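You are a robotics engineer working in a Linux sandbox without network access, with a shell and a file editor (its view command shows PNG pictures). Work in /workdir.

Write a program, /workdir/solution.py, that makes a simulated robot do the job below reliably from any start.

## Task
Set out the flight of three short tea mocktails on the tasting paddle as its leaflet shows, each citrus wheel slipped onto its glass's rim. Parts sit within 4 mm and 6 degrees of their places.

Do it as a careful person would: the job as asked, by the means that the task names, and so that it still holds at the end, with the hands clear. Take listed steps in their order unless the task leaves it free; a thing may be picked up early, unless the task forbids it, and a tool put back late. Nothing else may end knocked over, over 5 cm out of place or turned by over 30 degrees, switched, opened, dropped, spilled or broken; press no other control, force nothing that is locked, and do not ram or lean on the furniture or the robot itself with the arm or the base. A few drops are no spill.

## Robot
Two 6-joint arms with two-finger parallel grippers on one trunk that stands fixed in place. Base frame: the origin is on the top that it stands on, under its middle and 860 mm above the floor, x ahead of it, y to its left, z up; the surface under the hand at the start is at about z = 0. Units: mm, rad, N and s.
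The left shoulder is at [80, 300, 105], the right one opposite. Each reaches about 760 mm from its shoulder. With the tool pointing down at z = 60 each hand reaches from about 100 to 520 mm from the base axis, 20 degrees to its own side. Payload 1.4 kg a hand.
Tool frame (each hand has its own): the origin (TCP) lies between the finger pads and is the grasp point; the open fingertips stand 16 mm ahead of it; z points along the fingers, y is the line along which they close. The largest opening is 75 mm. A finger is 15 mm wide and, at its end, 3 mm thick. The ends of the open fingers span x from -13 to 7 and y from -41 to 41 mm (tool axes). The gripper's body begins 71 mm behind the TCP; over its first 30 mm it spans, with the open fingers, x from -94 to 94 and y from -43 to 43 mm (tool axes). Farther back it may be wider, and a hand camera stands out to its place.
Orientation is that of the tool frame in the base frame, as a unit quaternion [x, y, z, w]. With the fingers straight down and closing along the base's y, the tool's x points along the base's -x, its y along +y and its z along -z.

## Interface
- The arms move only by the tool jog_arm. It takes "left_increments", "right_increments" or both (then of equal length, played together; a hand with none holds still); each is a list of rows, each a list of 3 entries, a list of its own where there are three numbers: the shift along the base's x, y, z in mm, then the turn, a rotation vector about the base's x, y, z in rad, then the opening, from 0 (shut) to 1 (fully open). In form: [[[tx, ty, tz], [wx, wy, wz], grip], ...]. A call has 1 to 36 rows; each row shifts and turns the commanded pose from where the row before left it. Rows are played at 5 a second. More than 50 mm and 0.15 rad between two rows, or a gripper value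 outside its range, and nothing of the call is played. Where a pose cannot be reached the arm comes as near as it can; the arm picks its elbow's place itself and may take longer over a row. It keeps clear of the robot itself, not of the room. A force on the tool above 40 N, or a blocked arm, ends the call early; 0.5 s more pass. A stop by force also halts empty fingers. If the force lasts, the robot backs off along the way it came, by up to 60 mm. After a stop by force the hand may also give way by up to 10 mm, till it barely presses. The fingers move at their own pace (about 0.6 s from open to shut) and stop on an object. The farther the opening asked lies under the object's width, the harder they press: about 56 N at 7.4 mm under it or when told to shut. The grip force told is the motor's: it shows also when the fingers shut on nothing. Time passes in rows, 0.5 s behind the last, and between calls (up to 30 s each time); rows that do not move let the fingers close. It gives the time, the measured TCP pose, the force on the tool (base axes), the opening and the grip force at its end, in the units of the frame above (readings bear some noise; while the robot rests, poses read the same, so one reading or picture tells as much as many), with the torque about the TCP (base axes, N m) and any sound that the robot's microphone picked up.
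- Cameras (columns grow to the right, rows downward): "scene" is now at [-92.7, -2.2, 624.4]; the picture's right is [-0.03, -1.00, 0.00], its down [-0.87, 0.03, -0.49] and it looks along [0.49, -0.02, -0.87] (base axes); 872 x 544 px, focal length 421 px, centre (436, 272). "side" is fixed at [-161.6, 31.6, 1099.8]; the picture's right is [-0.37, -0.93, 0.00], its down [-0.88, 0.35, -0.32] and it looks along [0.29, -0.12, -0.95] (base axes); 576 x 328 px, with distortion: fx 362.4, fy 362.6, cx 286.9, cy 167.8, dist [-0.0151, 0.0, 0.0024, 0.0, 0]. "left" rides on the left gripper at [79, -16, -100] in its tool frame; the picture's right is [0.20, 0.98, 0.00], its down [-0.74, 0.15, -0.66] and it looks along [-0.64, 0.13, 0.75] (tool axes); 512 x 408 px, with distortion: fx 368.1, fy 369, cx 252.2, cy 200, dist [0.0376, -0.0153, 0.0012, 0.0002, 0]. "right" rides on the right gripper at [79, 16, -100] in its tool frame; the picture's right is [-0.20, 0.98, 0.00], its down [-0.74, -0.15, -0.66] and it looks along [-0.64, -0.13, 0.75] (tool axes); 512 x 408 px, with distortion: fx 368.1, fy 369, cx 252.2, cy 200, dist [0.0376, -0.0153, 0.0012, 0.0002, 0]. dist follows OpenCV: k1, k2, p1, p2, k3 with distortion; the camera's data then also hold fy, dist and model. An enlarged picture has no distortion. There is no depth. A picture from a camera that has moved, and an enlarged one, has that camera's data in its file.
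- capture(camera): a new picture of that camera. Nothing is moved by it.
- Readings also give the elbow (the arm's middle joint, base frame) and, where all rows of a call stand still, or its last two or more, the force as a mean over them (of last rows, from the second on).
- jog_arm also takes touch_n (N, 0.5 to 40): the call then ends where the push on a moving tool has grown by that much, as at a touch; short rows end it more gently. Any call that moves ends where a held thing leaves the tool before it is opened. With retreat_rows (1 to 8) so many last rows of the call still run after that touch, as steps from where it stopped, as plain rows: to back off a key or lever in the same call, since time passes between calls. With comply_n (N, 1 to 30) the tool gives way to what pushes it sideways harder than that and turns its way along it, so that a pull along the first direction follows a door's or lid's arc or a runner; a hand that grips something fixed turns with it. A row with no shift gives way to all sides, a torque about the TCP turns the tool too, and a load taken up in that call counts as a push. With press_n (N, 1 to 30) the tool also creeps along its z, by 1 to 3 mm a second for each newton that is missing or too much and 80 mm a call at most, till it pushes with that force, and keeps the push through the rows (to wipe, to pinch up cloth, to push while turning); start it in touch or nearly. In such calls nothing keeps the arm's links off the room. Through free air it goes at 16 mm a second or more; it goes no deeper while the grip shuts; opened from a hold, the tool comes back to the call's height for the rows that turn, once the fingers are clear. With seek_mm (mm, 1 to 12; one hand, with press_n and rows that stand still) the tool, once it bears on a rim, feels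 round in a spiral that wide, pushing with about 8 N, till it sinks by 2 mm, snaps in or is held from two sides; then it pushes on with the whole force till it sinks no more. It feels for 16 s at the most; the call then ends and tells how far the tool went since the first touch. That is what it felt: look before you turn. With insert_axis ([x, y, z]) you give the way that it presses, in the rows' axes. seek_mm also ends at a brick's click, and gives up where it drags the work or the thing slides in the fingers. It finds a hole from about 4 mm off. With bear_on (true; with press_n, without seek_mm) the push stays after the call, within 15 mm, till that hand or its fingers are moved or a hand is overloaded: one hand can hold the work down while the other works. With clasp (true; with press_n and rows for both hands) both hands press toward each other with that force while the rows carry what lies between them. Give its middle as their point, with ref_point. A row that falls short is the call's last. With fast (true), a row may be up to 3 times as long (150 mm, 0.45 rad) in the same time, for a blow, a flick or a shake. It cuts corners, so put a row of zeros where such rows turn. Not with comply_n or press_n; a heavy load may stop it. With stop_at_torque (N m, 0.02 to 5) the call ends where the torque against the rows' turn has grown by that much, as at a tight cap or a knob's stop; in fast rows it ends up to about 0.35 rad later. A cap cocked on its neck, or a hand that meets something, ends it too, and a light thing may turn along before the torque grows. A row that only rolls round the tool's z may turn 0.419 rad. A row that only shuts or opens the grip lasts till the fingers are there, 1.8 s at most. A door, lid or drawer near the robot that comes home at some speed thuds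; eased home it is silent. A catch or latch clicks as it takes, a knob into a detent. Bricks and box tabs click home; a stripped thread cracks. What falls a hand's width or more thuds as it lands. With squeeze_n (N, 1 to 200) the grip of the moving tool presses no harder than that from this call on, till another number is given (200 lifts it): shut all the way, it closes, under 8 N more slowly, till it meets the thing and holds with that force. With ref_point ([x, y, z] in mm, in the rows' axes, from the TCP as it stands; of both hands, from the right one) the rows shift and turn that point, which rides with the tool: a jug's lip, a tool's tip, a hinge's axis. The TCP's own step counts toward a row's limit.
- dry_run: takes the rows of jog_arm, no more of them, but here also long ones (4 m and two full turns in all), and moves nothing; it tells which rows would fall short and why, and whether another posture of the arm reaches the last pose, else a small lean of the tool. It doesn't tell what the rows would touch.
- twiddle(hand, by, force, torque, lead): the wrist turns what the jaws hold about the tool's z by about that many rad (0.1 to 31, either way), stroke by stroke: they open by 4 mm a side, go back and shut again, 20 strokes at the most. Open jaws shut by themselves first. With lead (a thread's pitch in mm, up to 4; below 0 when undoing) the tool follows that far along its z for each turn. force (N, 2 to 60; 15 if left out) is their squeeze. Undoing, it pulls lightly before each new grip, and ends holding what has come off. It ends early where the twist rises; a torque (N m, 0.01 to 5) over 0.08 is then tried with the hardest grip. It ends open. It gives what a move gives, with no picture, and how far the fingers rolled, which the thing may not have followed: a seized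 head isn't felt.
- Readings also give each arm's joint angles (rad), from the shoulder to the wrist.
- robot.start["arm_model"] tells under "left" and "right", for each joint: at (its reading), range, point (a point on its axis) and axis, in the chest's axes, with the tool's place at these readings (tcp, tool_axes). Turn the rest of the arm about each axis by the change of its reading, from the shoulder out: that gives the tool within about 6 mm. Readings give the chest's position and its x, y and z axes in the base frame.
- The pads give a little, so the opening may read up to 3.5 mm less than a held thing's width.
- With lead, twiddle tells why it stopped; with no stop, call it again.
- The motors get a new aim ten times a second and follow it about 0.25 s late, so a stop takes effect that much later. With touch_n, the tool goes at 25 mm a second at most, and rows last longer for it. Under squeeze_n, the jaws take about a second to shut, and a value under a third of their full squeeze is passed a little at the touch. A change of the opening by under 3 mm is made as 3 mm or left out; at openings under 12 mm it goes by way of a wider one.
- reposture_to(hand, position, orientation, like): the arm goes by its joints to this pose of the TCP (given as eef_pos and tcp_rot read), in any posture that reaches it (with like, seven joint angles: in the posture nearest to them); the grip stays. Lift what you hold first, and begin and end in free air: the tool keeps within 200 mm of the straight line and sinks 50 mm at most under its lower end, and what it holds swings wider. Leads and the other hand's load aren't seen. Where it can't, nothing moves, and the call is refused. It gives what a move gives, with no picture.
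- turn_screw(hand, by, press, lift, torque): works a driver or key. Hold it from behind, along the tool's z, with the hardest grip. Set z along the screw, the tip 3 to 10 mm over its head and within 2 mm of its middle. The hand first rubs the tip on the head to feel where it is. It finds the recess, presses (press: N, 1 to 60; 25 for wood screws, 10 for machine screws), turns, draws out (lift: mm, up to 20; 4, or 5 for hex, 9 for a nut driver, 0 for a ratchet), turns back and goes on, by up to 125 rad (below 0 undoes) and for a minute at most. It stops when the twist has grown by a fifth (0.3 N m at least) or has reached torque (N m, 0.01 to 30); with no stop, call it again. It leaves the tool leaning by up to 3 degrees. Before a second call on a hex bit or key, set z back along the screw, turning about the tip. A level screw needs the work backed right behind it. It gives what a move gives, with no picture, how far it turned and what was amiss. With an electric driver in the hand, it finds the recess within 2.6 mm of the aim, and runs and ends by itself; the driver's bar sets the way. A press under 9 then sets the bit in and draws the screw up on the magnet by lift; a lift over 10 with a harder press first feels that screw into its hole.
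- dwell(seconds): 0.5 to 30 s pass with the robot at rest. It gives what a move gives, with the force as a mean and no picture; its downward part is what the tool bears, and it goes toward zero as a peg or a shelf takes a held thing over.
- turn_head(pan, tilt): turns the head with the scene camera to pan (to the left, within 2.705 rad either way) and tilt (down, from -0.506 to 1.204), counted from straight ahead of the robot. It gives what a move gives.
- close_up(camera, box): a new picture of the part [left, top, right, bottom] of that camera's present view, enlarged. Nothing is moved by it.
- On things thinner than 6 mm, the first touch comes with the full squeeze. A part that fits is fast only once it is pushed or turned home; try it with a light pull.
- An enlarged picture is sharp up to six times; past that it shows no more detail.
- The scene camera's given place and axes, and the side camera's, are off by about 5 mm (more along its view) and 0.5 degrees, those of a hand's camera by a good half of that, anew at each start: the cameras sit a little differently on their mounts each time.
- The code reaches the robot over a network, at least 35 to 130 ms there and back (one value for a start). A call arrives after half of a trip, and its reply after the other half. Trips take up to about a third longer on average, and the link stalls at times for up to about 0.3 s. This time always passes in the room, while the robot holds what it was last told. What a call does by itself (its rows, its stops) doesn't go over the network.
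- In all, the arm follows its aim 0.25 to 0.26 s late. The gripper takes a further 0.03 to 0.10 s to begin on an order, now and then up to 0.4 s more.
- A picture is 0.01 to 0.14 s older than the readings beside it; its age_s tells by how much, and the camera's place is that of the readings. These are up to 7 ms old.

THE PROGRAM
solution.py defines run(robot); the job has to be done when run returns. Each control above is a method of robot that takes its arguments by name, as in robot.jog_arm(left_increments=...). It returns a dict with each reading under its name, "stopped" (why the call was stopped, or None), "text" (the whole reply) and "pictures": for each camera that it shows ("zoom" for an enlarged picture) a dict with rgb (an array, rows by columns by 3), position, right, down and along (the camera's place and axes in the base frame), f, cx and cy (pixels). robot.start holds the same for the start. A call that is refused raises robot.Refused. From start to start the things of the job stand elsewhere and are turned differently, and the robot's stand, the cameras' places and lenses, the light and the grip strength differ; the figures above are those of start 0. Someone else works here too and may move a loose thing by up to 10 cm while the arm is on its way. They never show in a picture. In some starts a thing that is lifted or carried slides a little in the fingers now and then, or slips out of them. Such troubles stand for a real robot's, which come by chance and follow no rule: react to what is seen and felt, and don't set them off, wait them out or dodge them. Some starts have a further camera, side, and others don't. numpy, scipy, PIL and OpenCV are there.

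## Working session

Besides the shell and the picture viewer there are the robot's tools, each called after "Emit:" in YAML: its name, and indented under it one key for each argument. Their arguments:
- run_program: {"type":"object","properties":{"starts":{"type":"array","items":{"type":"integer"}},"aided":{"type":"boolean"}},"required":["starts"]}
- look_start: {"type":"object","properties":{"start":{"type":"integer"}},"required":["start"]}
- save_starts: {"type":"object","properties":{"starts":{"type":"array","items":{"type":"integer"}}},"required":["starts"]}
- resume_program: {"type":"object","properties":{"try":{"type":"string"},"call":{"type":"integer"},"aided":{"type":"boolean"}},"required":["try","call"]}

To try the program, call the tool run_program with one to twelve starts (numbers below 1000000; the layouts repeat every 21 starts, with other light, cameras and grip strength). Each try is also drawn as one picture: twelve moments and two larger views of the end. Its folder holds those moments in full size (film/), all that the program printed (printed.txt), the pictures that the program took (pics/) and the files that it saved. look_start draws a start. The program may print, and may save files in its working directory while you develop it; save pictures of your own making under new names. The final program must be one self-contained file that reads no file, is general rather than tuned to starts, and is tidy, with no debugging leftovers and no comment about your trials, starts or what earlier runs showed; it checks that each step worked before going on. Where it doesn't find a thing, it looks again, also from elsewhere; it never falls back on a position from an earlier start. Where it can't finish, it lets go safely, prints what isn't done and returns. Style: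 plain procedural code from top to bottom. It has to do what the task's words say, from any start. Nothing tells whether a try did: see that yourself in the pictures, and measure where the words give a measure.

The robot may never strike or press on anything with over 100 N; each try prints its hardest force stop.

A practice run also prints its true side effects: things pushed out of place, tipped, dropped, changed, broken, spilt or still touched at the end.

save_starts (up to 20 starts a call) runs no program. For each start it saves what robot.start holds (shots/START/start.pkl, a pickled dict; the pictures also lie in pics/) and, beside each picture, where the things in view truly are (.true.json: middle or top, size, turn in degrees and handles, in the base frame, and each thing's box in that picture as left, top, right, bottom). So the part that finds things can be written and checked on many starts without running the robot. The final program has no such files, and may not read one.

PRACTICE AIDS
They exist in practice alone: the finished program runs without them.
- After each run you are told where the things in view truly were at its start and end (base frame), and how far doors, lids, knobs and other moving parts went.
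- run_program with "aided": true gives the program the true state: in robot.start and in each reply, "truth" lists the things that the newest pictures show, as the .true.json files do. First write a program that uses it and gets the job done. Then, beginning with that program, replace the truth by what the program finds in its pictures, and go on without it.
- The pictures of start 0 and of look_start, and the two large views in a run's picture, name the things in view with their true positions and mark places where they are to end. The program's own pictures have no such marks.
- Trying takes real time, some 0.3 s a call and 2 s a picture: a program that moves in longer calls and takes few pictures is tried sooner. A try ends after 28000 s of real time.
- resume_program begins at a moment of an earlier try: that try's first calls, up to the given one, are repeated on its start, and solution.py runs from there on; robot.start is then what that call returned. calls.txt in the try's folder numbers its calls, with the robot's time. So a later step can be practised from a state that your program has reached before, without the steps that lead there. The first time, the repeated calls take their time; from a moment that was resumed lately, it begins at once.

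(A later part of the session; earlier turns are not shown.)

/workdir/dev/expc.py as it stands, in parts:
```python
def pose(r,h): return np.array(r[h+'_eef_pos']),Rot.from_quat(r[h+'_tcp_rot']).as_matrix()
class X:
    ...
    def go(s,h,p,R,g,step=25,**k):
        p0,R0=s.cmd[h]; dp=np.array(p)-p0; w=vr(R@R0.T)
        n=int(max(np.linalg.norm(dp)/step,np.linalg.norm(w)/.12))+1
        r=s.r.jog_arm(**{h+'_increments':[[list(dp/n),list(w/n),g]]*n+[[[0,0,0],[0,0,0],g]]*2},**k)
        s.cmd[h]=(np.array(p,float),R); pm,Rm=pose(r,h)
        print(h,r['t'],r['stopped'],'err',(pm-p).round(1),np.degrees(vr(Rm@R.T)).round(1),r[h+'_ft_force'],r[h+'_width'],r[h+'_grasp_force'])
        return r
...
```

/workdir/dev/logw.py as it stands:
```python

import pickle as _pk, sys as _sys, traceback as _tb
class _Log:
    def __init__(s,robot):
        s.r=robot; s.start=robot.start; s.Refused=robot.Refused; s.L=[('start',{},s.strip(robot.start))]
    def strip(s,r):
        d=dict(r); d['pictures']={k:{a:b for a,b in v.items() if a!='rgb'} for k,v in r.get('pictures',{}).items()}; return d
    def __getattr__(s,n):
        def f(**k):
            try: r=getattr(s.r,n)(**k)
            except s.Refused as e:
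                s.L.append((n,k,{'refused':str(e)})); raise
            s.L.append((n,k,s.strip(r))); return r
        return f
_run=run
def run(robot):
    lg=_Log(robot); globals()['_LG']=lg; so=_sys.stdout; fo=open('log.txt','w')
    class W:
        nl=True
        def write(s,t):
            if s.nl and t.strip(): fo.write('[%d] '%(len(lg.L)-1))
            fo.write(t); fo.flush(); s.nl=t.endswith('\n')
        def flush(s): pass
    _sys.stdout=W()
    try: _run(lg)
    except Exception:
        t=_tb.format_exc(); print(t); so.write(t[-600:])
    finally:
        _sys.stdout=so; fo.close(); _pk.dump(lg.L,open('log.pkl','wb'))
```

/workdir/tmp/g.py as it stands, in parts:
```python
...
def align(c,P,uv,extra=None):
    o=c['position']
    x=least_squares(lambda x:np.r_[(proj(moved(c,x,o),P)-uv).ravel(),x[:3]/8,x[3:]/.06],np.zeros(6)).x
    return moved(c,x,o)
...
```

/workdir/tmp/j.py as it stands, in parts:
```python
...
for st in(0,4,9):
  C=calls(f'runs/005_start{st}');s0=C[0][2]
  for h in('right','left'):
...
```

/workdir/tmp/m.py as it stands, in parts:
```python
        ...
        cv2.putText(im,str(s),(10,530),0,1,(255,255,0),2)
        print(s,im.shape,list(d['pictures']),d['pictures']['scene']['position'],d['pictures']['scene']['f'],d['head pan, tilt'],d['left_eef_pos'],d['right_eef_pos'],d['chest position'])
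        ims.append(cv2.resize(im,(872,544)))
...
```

View /workdir/tmp/a.png

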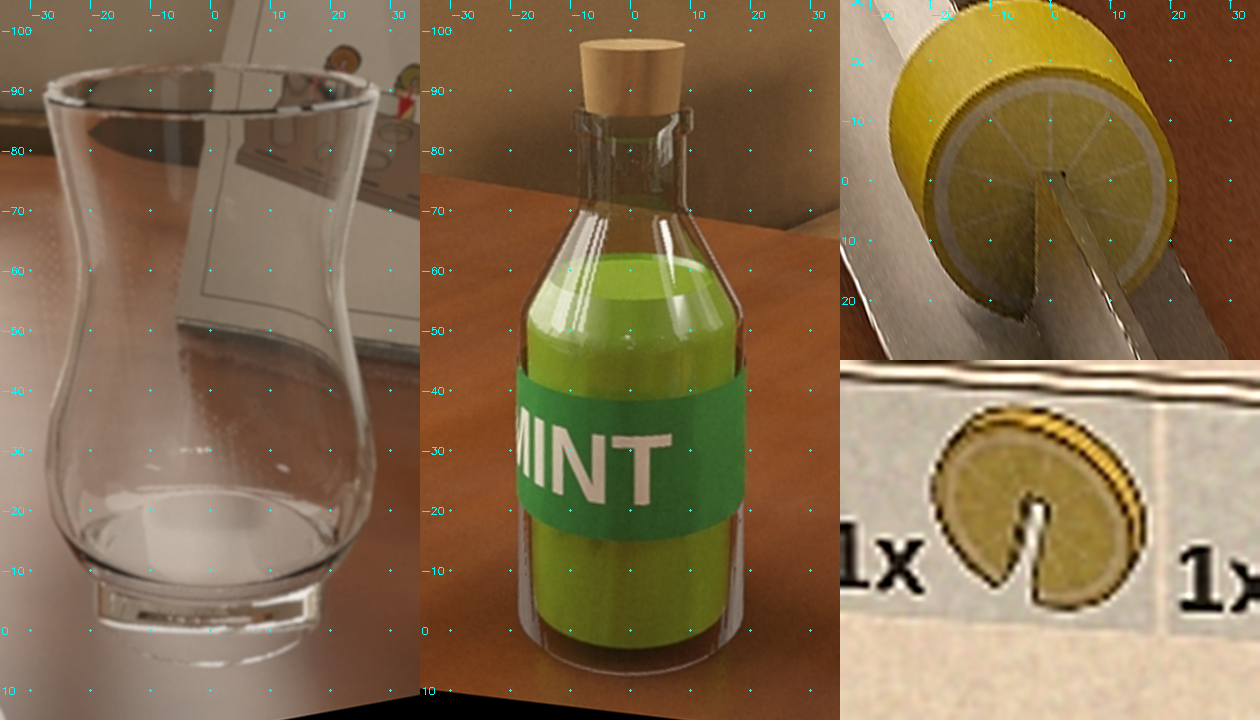

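```bash
cd /workdir
cat > dev/p1_base.py <<'E'
"""Sets out the flight of three tea mocktails on the tasting paddle, in the leaflet's order.

The outline of every part is known. Outlines are fitted to enlarged pictures, and each fit
updates one common estimate of where the parts, the cameras and the soft arms truly are.
Each part is taken with a grasp that keeps clear of its neighbours, lined up over its place
by sight, lowered, let go and looked at again. Units are mm, rad and N.
"""
from types import SimpleNamespace as Record

import cv2
import numpy as np
from numpy.linalg import inv, norm
from scipy.spatial import ConvexHull
from scipy.spatial.transform import Rotation

DEG = np.pi / 180
UP = np.array([0.0, 0.0, 1.0])
SIDE = {"left": 1, "right": -1}


# ---------------------------------------------------------------- frames

def frame(shift=(0, 0, 0), turn=(0, 0, 0)):
    pose = np.eye(4)
    pose[:3, :3] = cv2.Rodrigues(np.array(turn, float))[0]
    pose[:3, 3] = shift
    return pose


def nudge(six):
    return frame(six[:3], six[3:])


def turn_of(pose):
    return Rotation.from_matrix(pose[:3, :3]).as_rotvec()


def six_of(pose):
    return np.r_[pose[:3, 3], turn_of(pose)]


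def carried(pose, points):
    return np.asarray(points, float) @ pose[:3, :3].T + pose[:3, 3]


def unit(vectors):
    return vectors / (norm(vectors, axis=-1, keepdims=True) + 1e-9)


def lean_of(pose):
    return np.arccos(np.clip(pose[2, 2], -1, 1))


def yaw_of(pose):
    return np.arctan2(pose[1, 0], pose[0, 0])


def hand_turn(heading, tilt):
    """Fingers down, leaning forward by tilt, with the hand's camera looking along heading."""
    return frame(turn=heading * UP) @ frame(turn=(0, np.pi - tilt, 0))


# ---------------------------------------------------------------- the arms

# Joints: swing, shoulder, elbow, wrist pitch, wrist yaw, roll.
LINKS = np.array([264.0, 252.3, 73.7])
ELBOW_BEND = 0.2401
SHOULDER = np.array([20.0, 0.0, 105.0])
WRIST_TO_TCP = np.array([44.3, 0.0, 166.6])
JOINT_LOW = np.array([-2.5, -1.53, 0.04, -1.535, -1.53, -2.06])
JOINT_HIGH = np.array([2.5, 2.05, 3.05, 1.535, 1.53, 2.06])


def arm_base(hand):
    return np.array([60.0, 300.0 * SIDE[hand], 0.0])


def arm_points(hand, joints):
    """The shoulder, the elbow and the two joints of the wrist."""
    pitch = np.cumsum(joints[1:4]) - [0, ELBOW_BEND, 0]
    steps = LINKS[:, None] * np.c_[np.sin(pitch), np.zeros(3), np.cos(pitch)]
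    return carried(frame(arm_base(hand), joints[0] * UP), np.cumsum(np.vstack([SHOULDER, steps]), 0))


def forward(hand, joints):
    pose = (frame(arm_points(hand, joints)[3], joints[0] * UP) @ frame(turn=(0, joints[1:4].sum(), 0))
            @ frame(turn=(joints[4], 0, 0)) @ frame(turn=joints[5] * UP))
    return pose @ frame(WRIST_TO_TCP)


def inverse(hand, pose):
    """The joint angles for a pose of the tool; not numbers where the arm is too short."""
    wrist = carried(pose, -WRIST_TO_TCP) - arm_base(hand)
    swing = np.arctan2(wrist[1], wrist[0])
    rest = frame(turn=-swing * UP) @ pose
    pitch = np.arctan2(rest[0, 2], rest[2, 2]) % (2 * np.pi)
    out = np.hypot(wrist[0], wrist[1]) - SHOULDER[0] - LINKS[2] * np.sin(pitch)
    rise = wrist[2] - SHOULDER[2] - LINKS[2] * np.cos(pitch)
    cosine = (out ** 2 + rise ** 2 - LINKS[0] ** 2 - LINKS[1] ** 2) / (2 * LINKS[0] * LINKS[1])
    bend = np.arccos(cosine) if abs(cosine) < 0.97 else np.nan
    shoulder = np.arctan2(out, rise) - np.arctan2(LINKS[1] * np.sin(bend), LINKS[0] + LINKS[1] * np.cos(bend))
    elbow = bend + ELBOW_BEND
    return np.array([swing, shoulder, elbow, pitch - shoulder - elbow,
                     -np.arcsin(np.clip(rest[1, 2], -1, 1)), np.arctan2(rest[1, 0], rest[1, 1])])


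def joint_room(joints):
    """How far the nearest joint is from its limit; negative where the pose is out of reach."""
    return np.nan_to_num(np.minimum(joints - JOINT_LOW, JOINT_HIGH - joints).min(), nan=-1.0)


def joint_axes(hand, joints):
    """Each joint's axis and a point on it."""
    points = arm_points(hand, joints)
    swung = frame(turn=joints[0] * UP)
    wrist = swung @ frame(turn=(0, joints[1:4].sum(), 0)) @ frame(turn=(joints[4], 0, 0))
    axes = np.array([UP, swung[:3, 1], swung[:3, 1], swung[:3, 1], wrist[:3, 0], wrist[:3, 2]])
    return axes, np.vstack([arm_base(hand), points, points[3]])


def gravity_levers(hand, joints):
    """The moment of the arm's own weight about each joint, roughly in N m."""
    axes, points = joint_axes(hand, joints)
    weights = [(2, 10.0, points[2]), (3, 8.0, points[3]), (6, 8.0, carried(forward(hand, joints), [-40, 0, -110]))]
    moments = np.zeros(6)
    for count, weight, place in weights:
        moments[:count] += (np.cross(place - points, -weight * UP / 1000) * axes).sum(1)[:count]
    return moments


E
cat > dev/p2_shapes.py <<'E'
# ---------------------------------------------------------------- solids

def solid(corners):
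    """A convex body, as its corners, its bounding planes and a sphere around it."""
    corners = np.array(corners, float)
    middle = (corners.min(0) + corners.max(0)) / 2
    planes = np.unique(ConvexHull(corners).equations.round(4), axis=0)
    return Record(corners=corners, planes=planes, middle=middle, radius=norm(corners - middle, axis=1).max())


def box(xs, ys, zs):
    return solid([(x, y, z) for x in xs for y in ys for z in zs])


def ring(radius, z, count):
    angles = (np.arange(count) + 0.5) * 2 * np.pi / count
    return np.c_[radius * np.cos(angles), radius * np.sin(angles), np.full(count, float(z))]


def drum(profile, pose=np.eye(4)):
    return solid(carried(pose, np.vstack([ring(radius, z, 16) for radius, z in profile])))


def skin(body, spacing=8.0):
    """Points spread over the surface of a solid."""
    points = [body.corners]
    for a, b, c in body.corners[ConvexHull(body.corners).simplices]:
        count = int(max(norm(a - b), norm(b - c), norm(c - a)) / spacing) + 1
        i, j = np.array([(i, j) for i in range(count + 1) for j in range(count + 1 - i)]).T / count
        points.append(a + np.outer(i, b - a) + np.outer(j, c - a))
    points = np.vstack(points)
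    first = np.unique(np.round(points / spacing), axis=0, return_index=True)[1]
    return np.vstack([body.corners, points[first]])


# ---------------------------------------------------------------- outlines
# An outline is an array of rows: a point on an edge and the edge's direction, in the part's
# own frame. What is seen depends on the eye, which is given in the same frame.

def line(start, end, spacing=4.0):
    start, end = np.array(start, float), np.array(end, float)
    count = max(1, round(norm(end - start) / spacing))
    points = start + np.outer((np.arange(count) + 0.5) / count, end - start)
    return np.c_[points, np.tile(unit(end - start), (count, 1))]


def circle(radius, z, count=32, centre=(0, 0)):
    points = ring(radius, z, count)
    return np.c_[points + [*centre, 0], unit(np.cross(UP, points))]


def near_arc(radius, z, eye, count=32):
    edge = circle(radius, z, count)
    return edge[((eye - edge[:, :3])[:, :2] * edge[:, :2]).sum(1) > 0]


def flanks(profile, eye, spacing=4.0):
    """The two side contours of a body of revolution."""
    rows = [np.zeros((0, 6))]
    distance, bearing = np.hypot(eye[0], eye[1]), np.arctan2(eye[1], eye[0])
    for (r0, z0), (r1, z1) in zip(profile, profile[1:]):
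        cosine = (r0 + (r1 - r0) / (z1 - z0) * (eye[2] - z0)) / distance
        if abs(cosine) < 0.9:
            for angle in bearing + np.arccos(cosine) * np.array([-1, 1]):
                out = np.array([np.cos(angle), np.sin(angle), 0])
                rows.append(line(r0 * out + z0 * UP, r1 * out + z1 * UP, spacing))
    return np.vstack(rows)


def seen_in_hollow(edge, eye, within_mouth):
    """The rows of an edge below the paddle's top that are seen through the hollow's mouth."""
    points = edge[:, :3]
    share = (PADDLE_TOP - points[:, 2]) / (eye[2] - points[:, 2])
    return edge[within_mouth(points + share[:, None] * (eye - points))]


# The paddle's frame: x toward the handle, y toward the flasks' wells, z up from the table.
PADDLE_TOP = 18.0
CHAMFER = 1.5
COLUMNS = (-100.0, 0.0, 100.0)
FLASK_WELL = Record(y=48.7, radius=19.6, floor=6.0)
GLASS_WELL = Record(y=-17.7, radius=20.6, floor=10.0)
SLOT = Record(y=-63.9, half_length=28.8, half_width=1.3, floor=6.0)


def paddle_outline(eye):
    top, low = PADDLE_TOP, PADDLE_TOP - CHAMFER
    corners = [(-155, -78, top), (155, -78, top), (155, 78, top), (-155, 78, top)]
    rows = [line(corners[k - 1], corners[k], 10) for k in range(4)]
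    for x in COLUMNS:
        for well in (FLASK_WELL, GLASS_WELL):
            centre, mouth = (x, well.y), well.radius + CHAMFER
            rows.append(circle(mouth, top, 24, centre))
            rows.append(seen_in_hollow(circle(well.radius, low, 24, centre), eye,
                                       lambda at: norm(at[:, :2] - centre, axis=1) < mouth - 1.2))
        for rim, z in ((CHAMFER, top), (0, low)):
            a, b = SLOT.half_length + rim, SLOT.half_width + rim
            corners = np.array([(-a, -b, z), (a, -b, z), (a, b, z), (-a, b, z)]) + (x, SLOT.y, 0)
            edge = np.vstack([line(corners[k - 1], corners[k], 7) for k in range(4)])
            half = np.array([SLOT.half_length, SLOT.half_width]) + CHAMFER + (0.1 if rim else -1.0)
            rows.append(seen_in_hollow(edge, eye, lambda at: (abs(at[:, :2] - (x, SLOT.y)) < half).all(1)))
    return np.vstack(rows)


def flask_outline(eye):
    return np.vstack([circle(8.7, 97, 20), flanks([(8.1, 88), (8.7, 97)], eye, 3),
                      near_arc(19.2, 44, eye), near_arc(19.2, 20, eye), near_arc(19, 0, eye),
                      flanks([(19, 0), (19, 52), (9, 70)], eye)])


GLASS_PROFILE = [(20.0, 9.0), (25.5, 16.0), (28.5, 26.0), (27.3, 37.0), (22.7, 58.0), (24.3, 72.0), (29.0, 90.0)]


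def glass_outline(eye):
    return np.vstack([circle(28.0, 90, 56), flanks(GLASS_PROFILE, eye), circle(19.0, 12), near_arc(20.0, 0, eye)])


def ball_outline(eye):
    distance = norm(eye)
    across = unit(np.cross(eye, [1, 0.1, 0]))
    axes = np.array([across, np.cross(eye / distance, across), eye / distance])
    edge = circle(15 * np.sqrt(1 - (15 / distance) ** 2), 15 ** 2 / distance, 40)
    return np.c_[edge[:, :3] @ axes, edge[:, 3:] @ axes]


def wheel_outline(eye):
    """The wheel's faces look along y, and its slit opens downward."""
    face = 3.0 * np.sign(eye[1])
    near, far, pith = [circle(radius, y, 40)[:, [0, 2, 1, 3, 5, 4]] for radius, y in ((21, face), (21, -face), (19, face))]
    far = far[((eye - far[:, :3]) * far[:, :3])[:, [0, 2]].sum(1) > 0]
    rims = np.vstack([near, far] + [pith] * int(abs(unit(eye)[1]) > 0.25))
    slit = [line((1.8 * side, face, 1), (5 * side, face, -20)) for side in (-1, 1)]
    return np.vstack([rims[(rims[:, 2] > 0) | (abs(rims[:, 0]) > 6)]] + slit)


def card_outline(eye):
    """The card's faces look along y; its origin is the middle of its lower edge."""
    face, end = np.sign(eye[1]), 28 * np.sign(eye[0])
    corners = [(-28, face, 0), (28, face, 0), (28, face, 40), (-28, face, 40)]
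    rows = [line(corners[k - 1], corners[k], 3) for k in range(4)] + [line((-28, -face, 40), (28, -face, 40), 3)]
    return np.vstack(rows + [line((end, -face, 0), (end, -face, 40), 3)] * int(abs(eye[0]) > 28))


# A finger's cross sections, from its tip back: z, least and most x, inner and outer y.
FINGER = np.array([(16, -6, 3, 0, 2.0), (-9, -30, 5, 0, 6.5), (-34, -58, 6, 1.5, 17.0), (-64, -94, 7, 3, 27.0)])


def finger_solid(first, side):
    return solid([(x, side * y, z) for z, x0, x1, y0, y1 in FINGER[first:first + 2] for x in (x0, x1) for y in (y0, y1)])


FINGER_SOLIDS = {side: [finger_solid(first, side) for first in range(3)] for side in (-1, 1)}
HAND_SOLIDS = [box((-94, 7), (-45, 45), (-98, -64)), drum([(32, -190), (32, -98)], frame((-44.3, 0, 0)))]
CAMERA_SOLIDS = {hand: [box((70, 104), sorted((-SIDE[hand], -35 * SIDE[hand])), (-126, -92)),
                        box((-15, 75), sorted((5 * SIDE[hand], -22 * SIDE[hand])), (-120, -105))] for hand in SIDE}

# For each kind of part: its outline; its solids; how far the outline may be off; the height of
# its origin where it waits; points that show its colour; the turns under which it looks different.
SHAPES = {
    "paddle": Record(outline=paddle_outline, slack=0.15, height=0.0, turns=np.arange(0, 360, 4) * DEG, patch=None,
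                     solids=[box((-155, 155), (-78, 78), (0, 18)), box((155, 215), (-18, 18), (0, 18))]),
    "flask": Record(outline=flask_outline, slack=0.25, height=0.0, turns=[0.0],
                    patch=np.vstack([ring(9, z, 6) for z in (35, 47, 58)]),
                    solids=[drum([(19, 0), (19, 52), (9, 70)]), drum([(9.5, 70), (9.5, 97)])]),
    "glass": Record(outline=glass_outline, slack=0.5, height=0.0, turns=[0.0], patch=None,
                    solids=[drum([(20, 0), (28.5, 20), (28.5, 32), (22.7, 58)]), drum([(22.7, 58), (29, 90)])]),
    "ball": Record(outline=ball_outline, slack=0.2, height=15.0, turns=[0.0],
                   patch=np.vstack([ring(9, 0, 8), ring(4, 5, 4)]),
                   solids=[drum([(6, -14), (13, -8), (15, 0), (13, 8), (6, 14)])]),
    "wheel": Record(outline=wheel_outline, slack=0.2, height=27.5, turns=np.arange(0, 180, 10) * DEG,
                    patch=np.array([(20 * np.sin(a), 0, 20 * np.cos(a)) for a in np.linspace(-1.2, 1.2, 9)]),
                    solids=[drum([(21, -3), (21, 3)], frame(turn=(90 * DEG, 0, 0)))]),
    "card": Record(outline=card_outline, slack=0.2, height=6.0, turns=np.arange(0, 180, 6) * DEG,
                   patch=np.array([(x, 0, z) for x in (-24, -12, 0, 12, 24) for z in (17, 38)]),
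                   solids=[box((-28, 28), (-1, 1), (0, 40))]),
}


E
cat > dev/p3_est.py <<'E'
# ---------------------------------------------------------------- the common estimate
# world.x holds small corrections, in named blocks, and world.cov how uncertain they are.

JOINT_PLAY = np.array([2.5, 2.0, 2.5, 4.0, 5.0, 5.0]) / 1000


def spread(shift, turn):
    """Standard deviations of a pose, from mm and degrees (one value or three for each)."""
    return np.r_[np.broadcast_to(shift, 3), np.broadcast_to(turn, 3) * DEG]


def set_block(world, name, deviations):
    """Starts a block anew: no correction, this uncertainty, and no ties to the others."""
    if name not in world.blocks:
        world.blocks[name] = len(world.x) + np.arange(len(deviations))
        world.x, world.cov = np.pad(world.x, (0, len(deviations))), np.pad(world.cov, (0, len(deviations)))
    block = world.blocks[name]
    world.x[block] = world.cov[block, :] = world.cov[:, block] = 0
    world.cov[block, block] = np.square(deviations)


def loosen(world, name, deviations):
    block = world.blocks[name]
    world.cov[block, block] += np.square(deviations)


def put(world, thing, parent, pose, deviations):
    """Notes that a thing is at this pose in its parent: None (the table), a hand or the paddle."""
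    thing.parent, thing.pose = parent, pose
    set_block(world, thing.name, deviations)


def joint_errors(world, hand, levers, x):
    return x[world.blocks[hand + " zero"]] + x[world.blocks[hand + " play"]] + x[world.blocks[hand + " sag"]] * levers


def pose_of(world, name, x=None):
    """Where a hand or a thing truly is."""
    x = world.x if x is None else x
    if name is None:
        return np.eye(4)
    if name in SIDE:
        arm = world.arms[name]
        return forward(name, arm.joints + joint_errors(world, name, arm.levers, x))
    thing = world.things[name]
    return pose_of(world, thing.parent, x) @ thing.pose @ nudge(x[world.blocks[name]])


def camera_pose(world, camera, x=None):
    x = world.x if x is None else x
    mount = world.cameras[camera].mount @ nudge(x[world.blocks[camera + " camera"]])
    return pose_of(world, camera if camera in SIDE else None, x) @ mount


def sensitivity(world, relative):
    """A pose that depends on the estimate, and its change (in its own axes) with each entry."""
    pose = relative(world.x)
    back, slopes = inv(pose), np.zeros((6, len(world.x)))
    for index in range(len(world.x)):
        x = world.x.copy()
        x[index] += 1e-6
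        change = (back @ relative(x) - np.eye(4)) / 1e-6
        slopes[:, index] = np.r_[change[:3, 3], change[2, 1], change[0, 2], change[1, 0]]
    return pose, slopes


def update(world, slopes, information, pull):
    """A Kalman step for evidence about slopes @ x, given as information and information @ error."""
    gain = world.cov @ slopes.T @ inv(np.eye(len(pull)) + information @ slopes @ world.cov @ slopes.T)
    world.x += gain @ pull
    world.cov -= gain @ information @ slopes @ world.cov
    world.cov = (world.cov + world.cov.T) / 2


def note_readings(world, reply):
    for hand, arm in world.arms.items():
        turn = Rotation.from_quat(reply[hand + "_tcp_rot"]).as_rotvec()
        joints = inverse(hand, frame(reply[hand + "_eef_pos"], turn))
        moved = abs(joints - arm.joints)
        kept = np.exp(-np.maximum(moved - 0.001, 0) / 0.02)
        play = world.blocks[hand + " play"]
        world.x[play] *= kept
        world.cov[play, :] *= kept[:, None]
        world.cov[:, play] *= kept
        loosen(world, hand + " play", JOINT_PLAY * np.sqrt(1 - kept ** 2))
        arm.joints, arm.levers = joints, gravity_levers(hand, joints)
        arm.width, arm.force = reply[hand + "_width"], np.array(reply[hand + "_ft_force"])


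def given_pose(picture):
    pose = np.eye(4)
    pose[:3, :3] = Rotation.from_matrix(np.array([picture[axis] for axis in ("right", "down", "along")]).T).as_matrix()
    pose[:3, 3] = picture["position"]
    return pose


def new_world(robot):
    world = Record(robot=robot, x=np.zeros(0), cov=np.zeros((0, 0)), blocks={}, things={}, arms={}, cameras={},
                   random=np.random.default_rng(0))
    for hand in SIDE:
        world.arms[hand] = Record(joints=np.zeros(6), way=np.zeros(6), grip=1.0, load=None)
        set_block(world, hand + " zero", np.array([1.2, 1.5, 1.5, 2.5, 2.5, 2.5]) * DEG)
        set_block(world, hand + " play", JOINT_PLAY)
        set_block(world, hand + " sag", np.array([0.0, 2.0, 2.0, 8.0, 8.0, 8.0]) / 1000)
        set_block(world, hand + " camera", spread(2.5, 0.35))
    set_block(world, "scene camera", spread((4, 4, 9), 0.5))
    note_readings(world, robot.start)
    for camera in ("scene", *SIDE):
        picture = robot.start["pictures"][camera]
        carrier = pose_of(world, camera if camera in SIDE else None)
        world.cameras[camera] = Record(mount=inv(carrier) @ given_pose(picture), f=picture["f"],
                                       centre=np.array([picture["cx"], picture["cy"]]),
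                                       size=np.array(picture["rgb"].shape[1::-1]))
    return world


# ---------------------------------------------------------------- what stands where

def hand_bodies(hand, tool, width, with_camera=True):
    bodies = [(tool @ frame((0, side * width / 2, 0)), body) for side in (-1, 1) for body in FINGER_SOLIDS[side]]
    return bodies + [(tool, body) for body in HAND_SOLIDS + CAMERA_SOLIDS[hand] * with_camera]


UPPER_ARM, FOREARM, WRIST = [drum([(radius, -25), (radius, length + 20)]) for radius, length in zip((38, 40, 42), LINKS)]
ARM_FOOT = drum([(44, 0), (44, 120)])


def arm_bodies(hand, joints):
    """The arm's foot and its three links."""
    points = arm_points(hand, joints)
    pitch = np.cumsum(joints[1:4]) - [0, ELBOW_BEND, 0]
    links = [(frame(points[k], joints[0] * UP) @ frame(turn=(0, pitch[k], 0)), body)
             for k, body in enumerate((UPPER_ARM, FOREARM, WRIST))]
    return [(frame(arm_base(hand)), ARM_FOOT)] + links


def true_joints(world, hand):
    arm = world.arms[hand]
    return arm.joints + joint_errors(world, hand, arm.levers, world.x)


def robot_bodies(world, hand, with_camera=True):
    return (arm_bodies(hand, true_joints(world, hand))
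            + hand_bodies(hand, pose_of(world, hand), world.arms[hand].width, with_camera))


def thing_bodies(world, things):
    return [(pose_of(world, thing.name), body) for thing in things if thing.pose is not None
            for body in thing.shape.solids + thing.stand]


def hidden(points, eye, bodies, margin=1.5):
    """Which points have one of the bodies between themselves and the eye."""
    blocked = np.zeros(len(points), bool)
    for pose, body in bodies:
        back = inv(pose)
        at_eye = body.planes[:, :3] @ carried(back, eye) + body.planes[:, 3] - margin
        at_point = carried(back, points) @ body.planes[:, :3].T + body.planes[:, 3] - margin
        crossing = at_eye / (at_eye - at_point + 1e-9)
        enter = np.where(at_point < at_eye, crossing, 0).max(1)
        leave = np.where(at_point > at_eye, crossing, 1).min(1)
        blocked |= np.maximum(enter, 0) < np.minimum(leave, 1)
    return blocked


E
cat > dev/p4_see.py <<'E'
# ---------------------------------------------------------------- pictures

def project(lens, points):
    """Pixel places of points in a camera's frame; the first pixel's middle is (0.5, 0.5)."""
    return lens.centre + lens.f * points[..., :2] / np.maximum(points[..., 2:], 1.0)


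def prepared(camera, shot):
    """A picture with its map of edges: their strength by direction, as cosine and sine of twice the angle."""
    shade = np.log(cv2.GaussianBlur(shot["rgb"].astype(np.float32), (0, 0), 0.9) + 12)
    dx, dy = cv2.Scharr(shade, -1, 1, 0) / 32, cv2.Scharr(shade, -1, 0, 1) / 32
    tensor = cv2.GaussianBlur(np.dstack([(dx * dx - dy * dy).sum(2), 2 * (dx * dy).sum(2)]), (0, 0), 0.7)
    energy = norm(tensor, axis=2, keepdims=True)
    grain = max(6 * float(np.percentile(energy, 35)), 1e-4)
    return Record(camera=camera, rgb=shot["rgb"], shade=shade, f=shot["f"], centre=np.array([shot["cx"], shot["cy"]]),
                  size=np.array(shade.shape[1::-1]), tensor=tensor / grain, edges={0: tensor / (energy + grain)})


def edge_map(picture, blur):
    """The map of edges, spread out by about so many pixels."""
    level = max(0, round(np.log2(max(blur, 0.1)) + 0.5))
    if level not in picture.edges:
        sigma = 2 ** (level - 0.5)
        picture.edges[level] = cv2.GaussianBlur(picture.edges[0], (0, 0), sigma) * np.float32(np.hypot(1, sigma / 2.5))
    return picture.edges[level]


def sample(image, pixels):
    return cv2.remap(image, (pixels - 0.5).astype(np.float32), None, cv2.INTER_LINEAR)


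def take_picture(world, camera, points=None):
    """An enlarged picture that just holds these points, or the camera's whole view."""
    lens = world.cameras[camera]
    middle, half = lens.size / 2, lens.size / 2
    if points is not None:
        pixels = np.clip(project(lens, carried(inv(camera_pose(world, camera)), points)), 0, lens.size)
        share = np.clip((np.ptp(pixels, axis=0) / lens.size).max() * 1.1, 1 / 5.5, 1)
        half = lens.size * share / 2
        middle = np.clip((pixels.min(0) + pixels.max(0)) / 2, half, lens.size - half)
    reply = world.robot.close_up(camera=camera, box=[int(v) for v in np.r_[middle - half, middle + half]])
    return prepared(camera, reply["pictures"]["zoom"])


# ---------------------------------------------------------------- fitting outlines

def drawn(picture, edge, relative):
    """An outline in a picture: pixels, normals, and how each pixel moves along its normal with the pose."""
    points = carried(relative, edge[:, :3])
    pixels = project(picture, points)
    along = unit(project(picture, points + 0.1 * edge[:, 3:] @ relative[:3, :3].T) - pixels)
    normals = np.c_[along[:, 1], -along[:, 0]]
    depth = np.maximum(points[:, 2:], 1.0)
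    push = (picture.f / depth * np.c_[normals, -(normals * points[:, :2]).sum(1, keepdims=True) / depth]) @ relative[:3, :3]
    return pixels, normals, np.c_[push, np.cross(edge[:, :3], push)]


def doubled(normals):
    return np.c_[normals[:, 0] ** 2 - normals[:, 1] ** 2, 2 * normals[:, 0] * normals[:, 1]].astype(np.float32)


def moved_pixels(picture, points, relative, guesses):
    """Pixels of the points for each of many small changes of the pose."""
    moves = np.stack([np.tile(axis, (len(points), 1)) for axis in np.eye(3)] + [np.cross(axis, points) for axis in np.eye(3)])
    moves = (moves @ relative[:3, :3].T).reshape(6, -1).astype(np.float32)
    moved = (guesses.astype(np.float32) @ moves).reshape(len(guesses), -1, 3) + carried(relative, points).astype(np.float32)
    return project(picture, moved)


def edge_scores(picture, edge, relative, guesses, blur):
    found = sample(edge_map(picture, blur), moved_pixels(picture, edge[:, :3], relative, guesses))
    return found.reshape(len(guesses), -1) @ doubled(drawn(picture, edge, relative)[1]).ravel() / len(edge)


def search_near(world, picture, edge, relative, cov):
    """The change of pose, within its uncertainty, under which the outline lies best on edges."""
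    edge = edge[::len(edge) // 200 + 1]
    slopes = drawn(picture, edge, relative)[2]
    stiffness = slopes.T @ slopes / len(edge)
    reach = np.sqrt(np.trace(stiffness @ cov))
    precision = inv(cov)
    guesses = world.random.multivariate_normal(np.zeros(6), 1.5 * cov, 4000, method="cholesky")
    while True:
        reach /= 2
        scores = edge_scores(picture, edge, relative, guesses, reach / 2)
        scores -= 0.004 * ((guesses @ precision) * guesses).sum(1)
        best = guesses[np.argsort(-scores)[:40]]
        if reach < 0.7:
            return best[0]
        jitter = inv(4 * precision + stiffness * 3 / reach ** 2)
        guesses = np.vstack([best, np.repeat(best, 40, 0)
                             + world.random.multivariate_normal(np.zeros(6), jitter, 1600, method="cholesky")])


def nearest_edges(picture, pixels, normals, reach):
    """For each pixel, the distance along its normal to the best edge nearby, and that edge's strength."""
    steps = np.linspace(-2 * reach, 2 * reach, 25)
    tensor = sample(picture.tensor, pixels[:, None] + steps[:, None] * normals[:, None])
    profile = np.sqrt(np.maximum((tensor * doubled(normals)[:, None]).sum(2), 0))
    peaks = (profile[:, 1:-1] >= profile[:, :-2]) & (profile[:, 1:-1] > profile[:, 2:])
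    strength = peaks * profile[:, 1:-1] ** 2 / (profile[:, 1:-1] ** 2 + 2)
    chosen = (strength * np.exp(-0.5 * (steps[1:-1] / reach) ** 2)).argmax(1)
    before, at, after = [profile[np.arange(len(pixels)), chosen + k] for k in range(3)]
    between = np.clip(0.5 * (before - after) / (before - 2 * at + after - 1e-6), -0.5, 0.5)
    return steps[chosen + 1] + between * (steps[1] - steps[0]), strength[np.arange(len(pixels)), chosen]


def fit_outline(world, picture, outline_for, slack, relative, cov):
    """Fits an outline, starting from its pose in the camera's frame and that pose's uncertainty.

    Gives the change of pose, the evidence for the Kalman step, and the share of the outline that
    lies on edges; or None where too little of it is in view.
    """
    cov = cov + np.diag(spread(0.05, 0.01) ** 2)
    edge = outline_for(relative)
    if len(edge) < 12:
        return None
    change = search_near(world, picture, edge, relative, cov)
    edge = outline_for(relative @ nudge(change))
    if len(edge) < 12:
        return None
    noise = np.hypot(0.7, slack * picture.f / carried(relative, edge[:, :3])[:, 2].mean())
    for reach in noise * np.array([2.0, 1.6, 1.3, 1.2]):
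        pixels, normals, slopes = drawn(picture, edge, relative @ nudge(change))
        offsets, strength = nearest_edges(picture, pixels, normals, reach)
        offsets = offsets + slopes @ change
        for _ in range(3):
            weights = strength / (1 + ((offsets - slopes @ change) / noise) ** 2) ** 2
            scaled = weights / noise ** 2 / np.hypot(1, weights.sum() / 25)
            information, pull = slopes.T @ (slopes * scaled[:, None]), slopes.T @ (scaled * offsets)
            change = np.linalg.solve(information + inv(cov), pull)
    return Record(change=change, information=information, pull=pull, support=weights.mean(), count=len(edge), edge=edge)


def visible_outline(world, picture, thing):
    """A function that gives the part of a thing's outline that is in view and not covered."""
    camera = camera_pose(world, picture.camera)
    others = [other for other in world.things.values() if other is not thing and other.kind != "glass"]
    bodies = [body for hand in SIDE for body in robot_bodies(world, hand, hand != picture.camera)]
    bodies += [(pose @ frame(-2 * UP), body) if body in SHAPES["paddle"].solids else (pose, body)
               for pose, body in thing_bodies(world, others)]

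    def outline_for(relative):
        edge = thing.shape.outline(inv(relative)[:3, 3])
        points = carried(relative, edge[:, :3])
        pixels = project(picture, points)
        seen = (points[:, 2] > 20) & (pixels > 4).all(1) & (pixels < picture.size - 4).all(1)
        return edge[seen & ~hidden(carried(camera, points), camera[:3, 3], bodies)]
    return outline_for


def observe(world, picture, thing):
    """Fits a thing to a picture and, where the fit is good, takes it into the estimate."""
    relative, slopes = sensitivity(world, lambda x: inv(camera_pose(world, picture.camera, x)) @ pose_of(world, thing.name, x))
    fit = fit_outline(world, picture, visible_outline(world, picture, thing), thing.shape.slack,
                      relative, slopes @ world.cov @ slopes.T)
    if fit is None or fit.support < 0.25:
        return False
    update(world, slopes, fit.information, fit.pull)
    return True


E
cat > dev/off.py <<'E'
"offline helpers: exec the program parts into this namespace"
import glob,json,pickle,os,sys,time
for _f in sorted(glob.glob('/workdir/dev/p[0-9]_*.py')): exec(compile(open(_f).read(),_f,'exec'))
np.set_printoptions(suppress=True,linewidth=220,precision=2)
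def load(f):
    c=json.load(open(f[:-4]+'.json')); c['rgb']=cv2.imread(f)[:,:,::-1].copy()
    if 'dist' in c:
        K=np.array([[c['f'],0,c['cx']-.5],[0,c['fy'],c['cy']-.5],[0,0,1]]);K2=K.copy();K2[1,1]=c['f']
        c['rgb']=cv2.undistort(c['rgb'],K,np.array(c['dist']),None,K2)
    return c
def calls(run):
    L=pickle.load(open(run+'/log.pkl','rb'));fs=[f for f in sorted(glob.glob(run+'/pics/*.png'),key=lambda f:int(os.path.basename(f).split('_')[0])) if '/000_' not in f];k=0;out=[]
    for i,(n,a,r) in enumerate(L):
        f=None
        if i and r.get('pictures'): f=fs[k];k+=1
        out.append((n,a,r,f))
    for cam in out[0][2]['pictures']: out[0][2]['pictures'][cam]['rgb']=np.zeros((544,872,3) if cam=='scene' else (408,512,3),'u1')
    return out
def kind_of(name): return name.split()[-1]
def true_pose(t):
    k=kind_of(t['name']);T=frame(t['centre'],t['yaw']*DEG*UP)
    return T@frame({'paddle':(-30,0,-9),'flask':(0,0,-48.5),'glass':(0,0,-45),'card':(0,0,-20),'wheel':(0,0,-0.3)}.get(k,(0,0,0)))
def overlay(pic,edge,rel,im=None,col=(0,255,0),s=1):
    im=cv2.resize(pic.rgb,None,fx=s,fy=s,interpolation=cv2.INTER_CUBIC) if im is None else im
    for u in project(pic,carried(rel,edge[:,:3]))*s-.5: cv2.circle(im,(int(u[0]*16),int(u[1]*16)),13,col,-1,16,4)
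    return im
def save(f,im): cv2.imwrite(f,np.ascontiguousarray(im[:,:,::-1]))
def tile(ims,cols,w=None):
    if w: ims=[cv2.resize(i,(w,i.shape[0]*w//i.shape[1]),interpolation=cv2.INTER_AREA) for i in ims]
    h=max(i.shape[0] for i in ims);W=max(i.shape[1] for i in ims);ims=[cv2.copyMakeBorder(i,0,h-i.shape[0],0,W-i.shape[1],0) for i in ims]
    while len(ims)%cols: ims.append(ims[0]*0)
    return np.vstack([np.hstack(ims[i:i+cols]) for i in range(0,len(ims),cols)])
E
cat > tmp/o.py <<'E'
exec(open('dev/off.py').read())
_fo=fit_outline
def fit_outline(*a):
    global last; last=_fo(*a); return last
ims=[]
for st in(0,4,9):
    C=calls(f'runs/005_start{st}');w=new_world(Record(start=C[0][2]))
    for k,t in enumerate(C[0][2]['truth']):
        kd=kind_of(t['name']);th=Record(name=t['name']+str(k),kind=kd,shape=SHAPES[kd],stand=[]);w.things[th.name]=th
        put(w,th,None,true_pose(t),spread((.35,.35,.02 if kd not in('wheel','card') else 1),(.01,.01,.35) if kd not in('wheel','card') else 2))
    pad=list(w.things.values())[0];n=0
    for nm,a,r,f in C[1:]:
        if 'left_eef_pos' in r: note_readings(w,r)
        if not f: continue
        c=load(f);cam=a['camera'];pic=prepared(cam,c)
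        if cam=='scene':
            w.cameras[cam].mount=given_pose(c)
            if nm=='capture':continue
        t0=time.time();p0=pose_of(w,cam) if cam!='scene' else None
        ok=observe(w,pic,pad)
        if cam=='scene':
            s='%s pad %s '%(f[-12:-9],last and (round(last.support,2),last.count));im=pic.rgb.copy()
            if last: overlay(pic,last.edge,inv(camera_pose(w,cam))@pose_of(w,pad.name),im)
            for th in list(w.things.values())[1:]:
                observe(w,pic,th)
                if last: s+='%s %.2f/%d '%(th.kind[:2],last.support,last.count);overlay(pic,last.edge,inv(camera_pose(w,cam))@pose_of(w,th.name),im)
            if st==0: print(s,w.x[w.blocks['scene camera']]/spread(1,1));ims.append(im)
        elif st==0 and (n:=n+1)%3==1: print(cam,ok,'%.2f %d'%(last.support,last.count),six_of(inv(p0)@pose_of(w,cam))/spread(1,1),'%.1fs'%(time.time()-t0))
    for h in SIDE: print(st,h,w.x[w.blocks[h+' zero']]/DEG,1000*w.x[w.blocks[h+' sag']],w.x[w.blocks[h+' camera']]/spread(1,1))
save('tmp/a.png',tile([ims[i] for i in(2,3,5,6)],2))
E
python3 tmp/o.py
```

```text
Traceback (most recent call last):
  File "/workdir/tmp/o.py", line 20, in <module>
    ok=observe(w,pic,pad)
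  File "/workdir/dev/p4_see.py", line 155, in observe
    fit = fit_outline(world, picture, visible_outline(world, picture, thing), thing.shape.slack,
                                      ~~~~~~~~~~~~~~~^^^^^^^^^^^^^^^^^^^^^^^
  File "/workdir/dev/p4_see.py", line 140, in visible_outline
    bodies += [(pose @ frame(-2 * UP), body) if body in SHAPES["paddle"].solids else (pose, body)
                                                ^^^^^^^^^^^^^^^^^^^^^^^^^^^^^^^
ValueError: operands could not be broadcast together with shapes (8,3) (80,3) 
```

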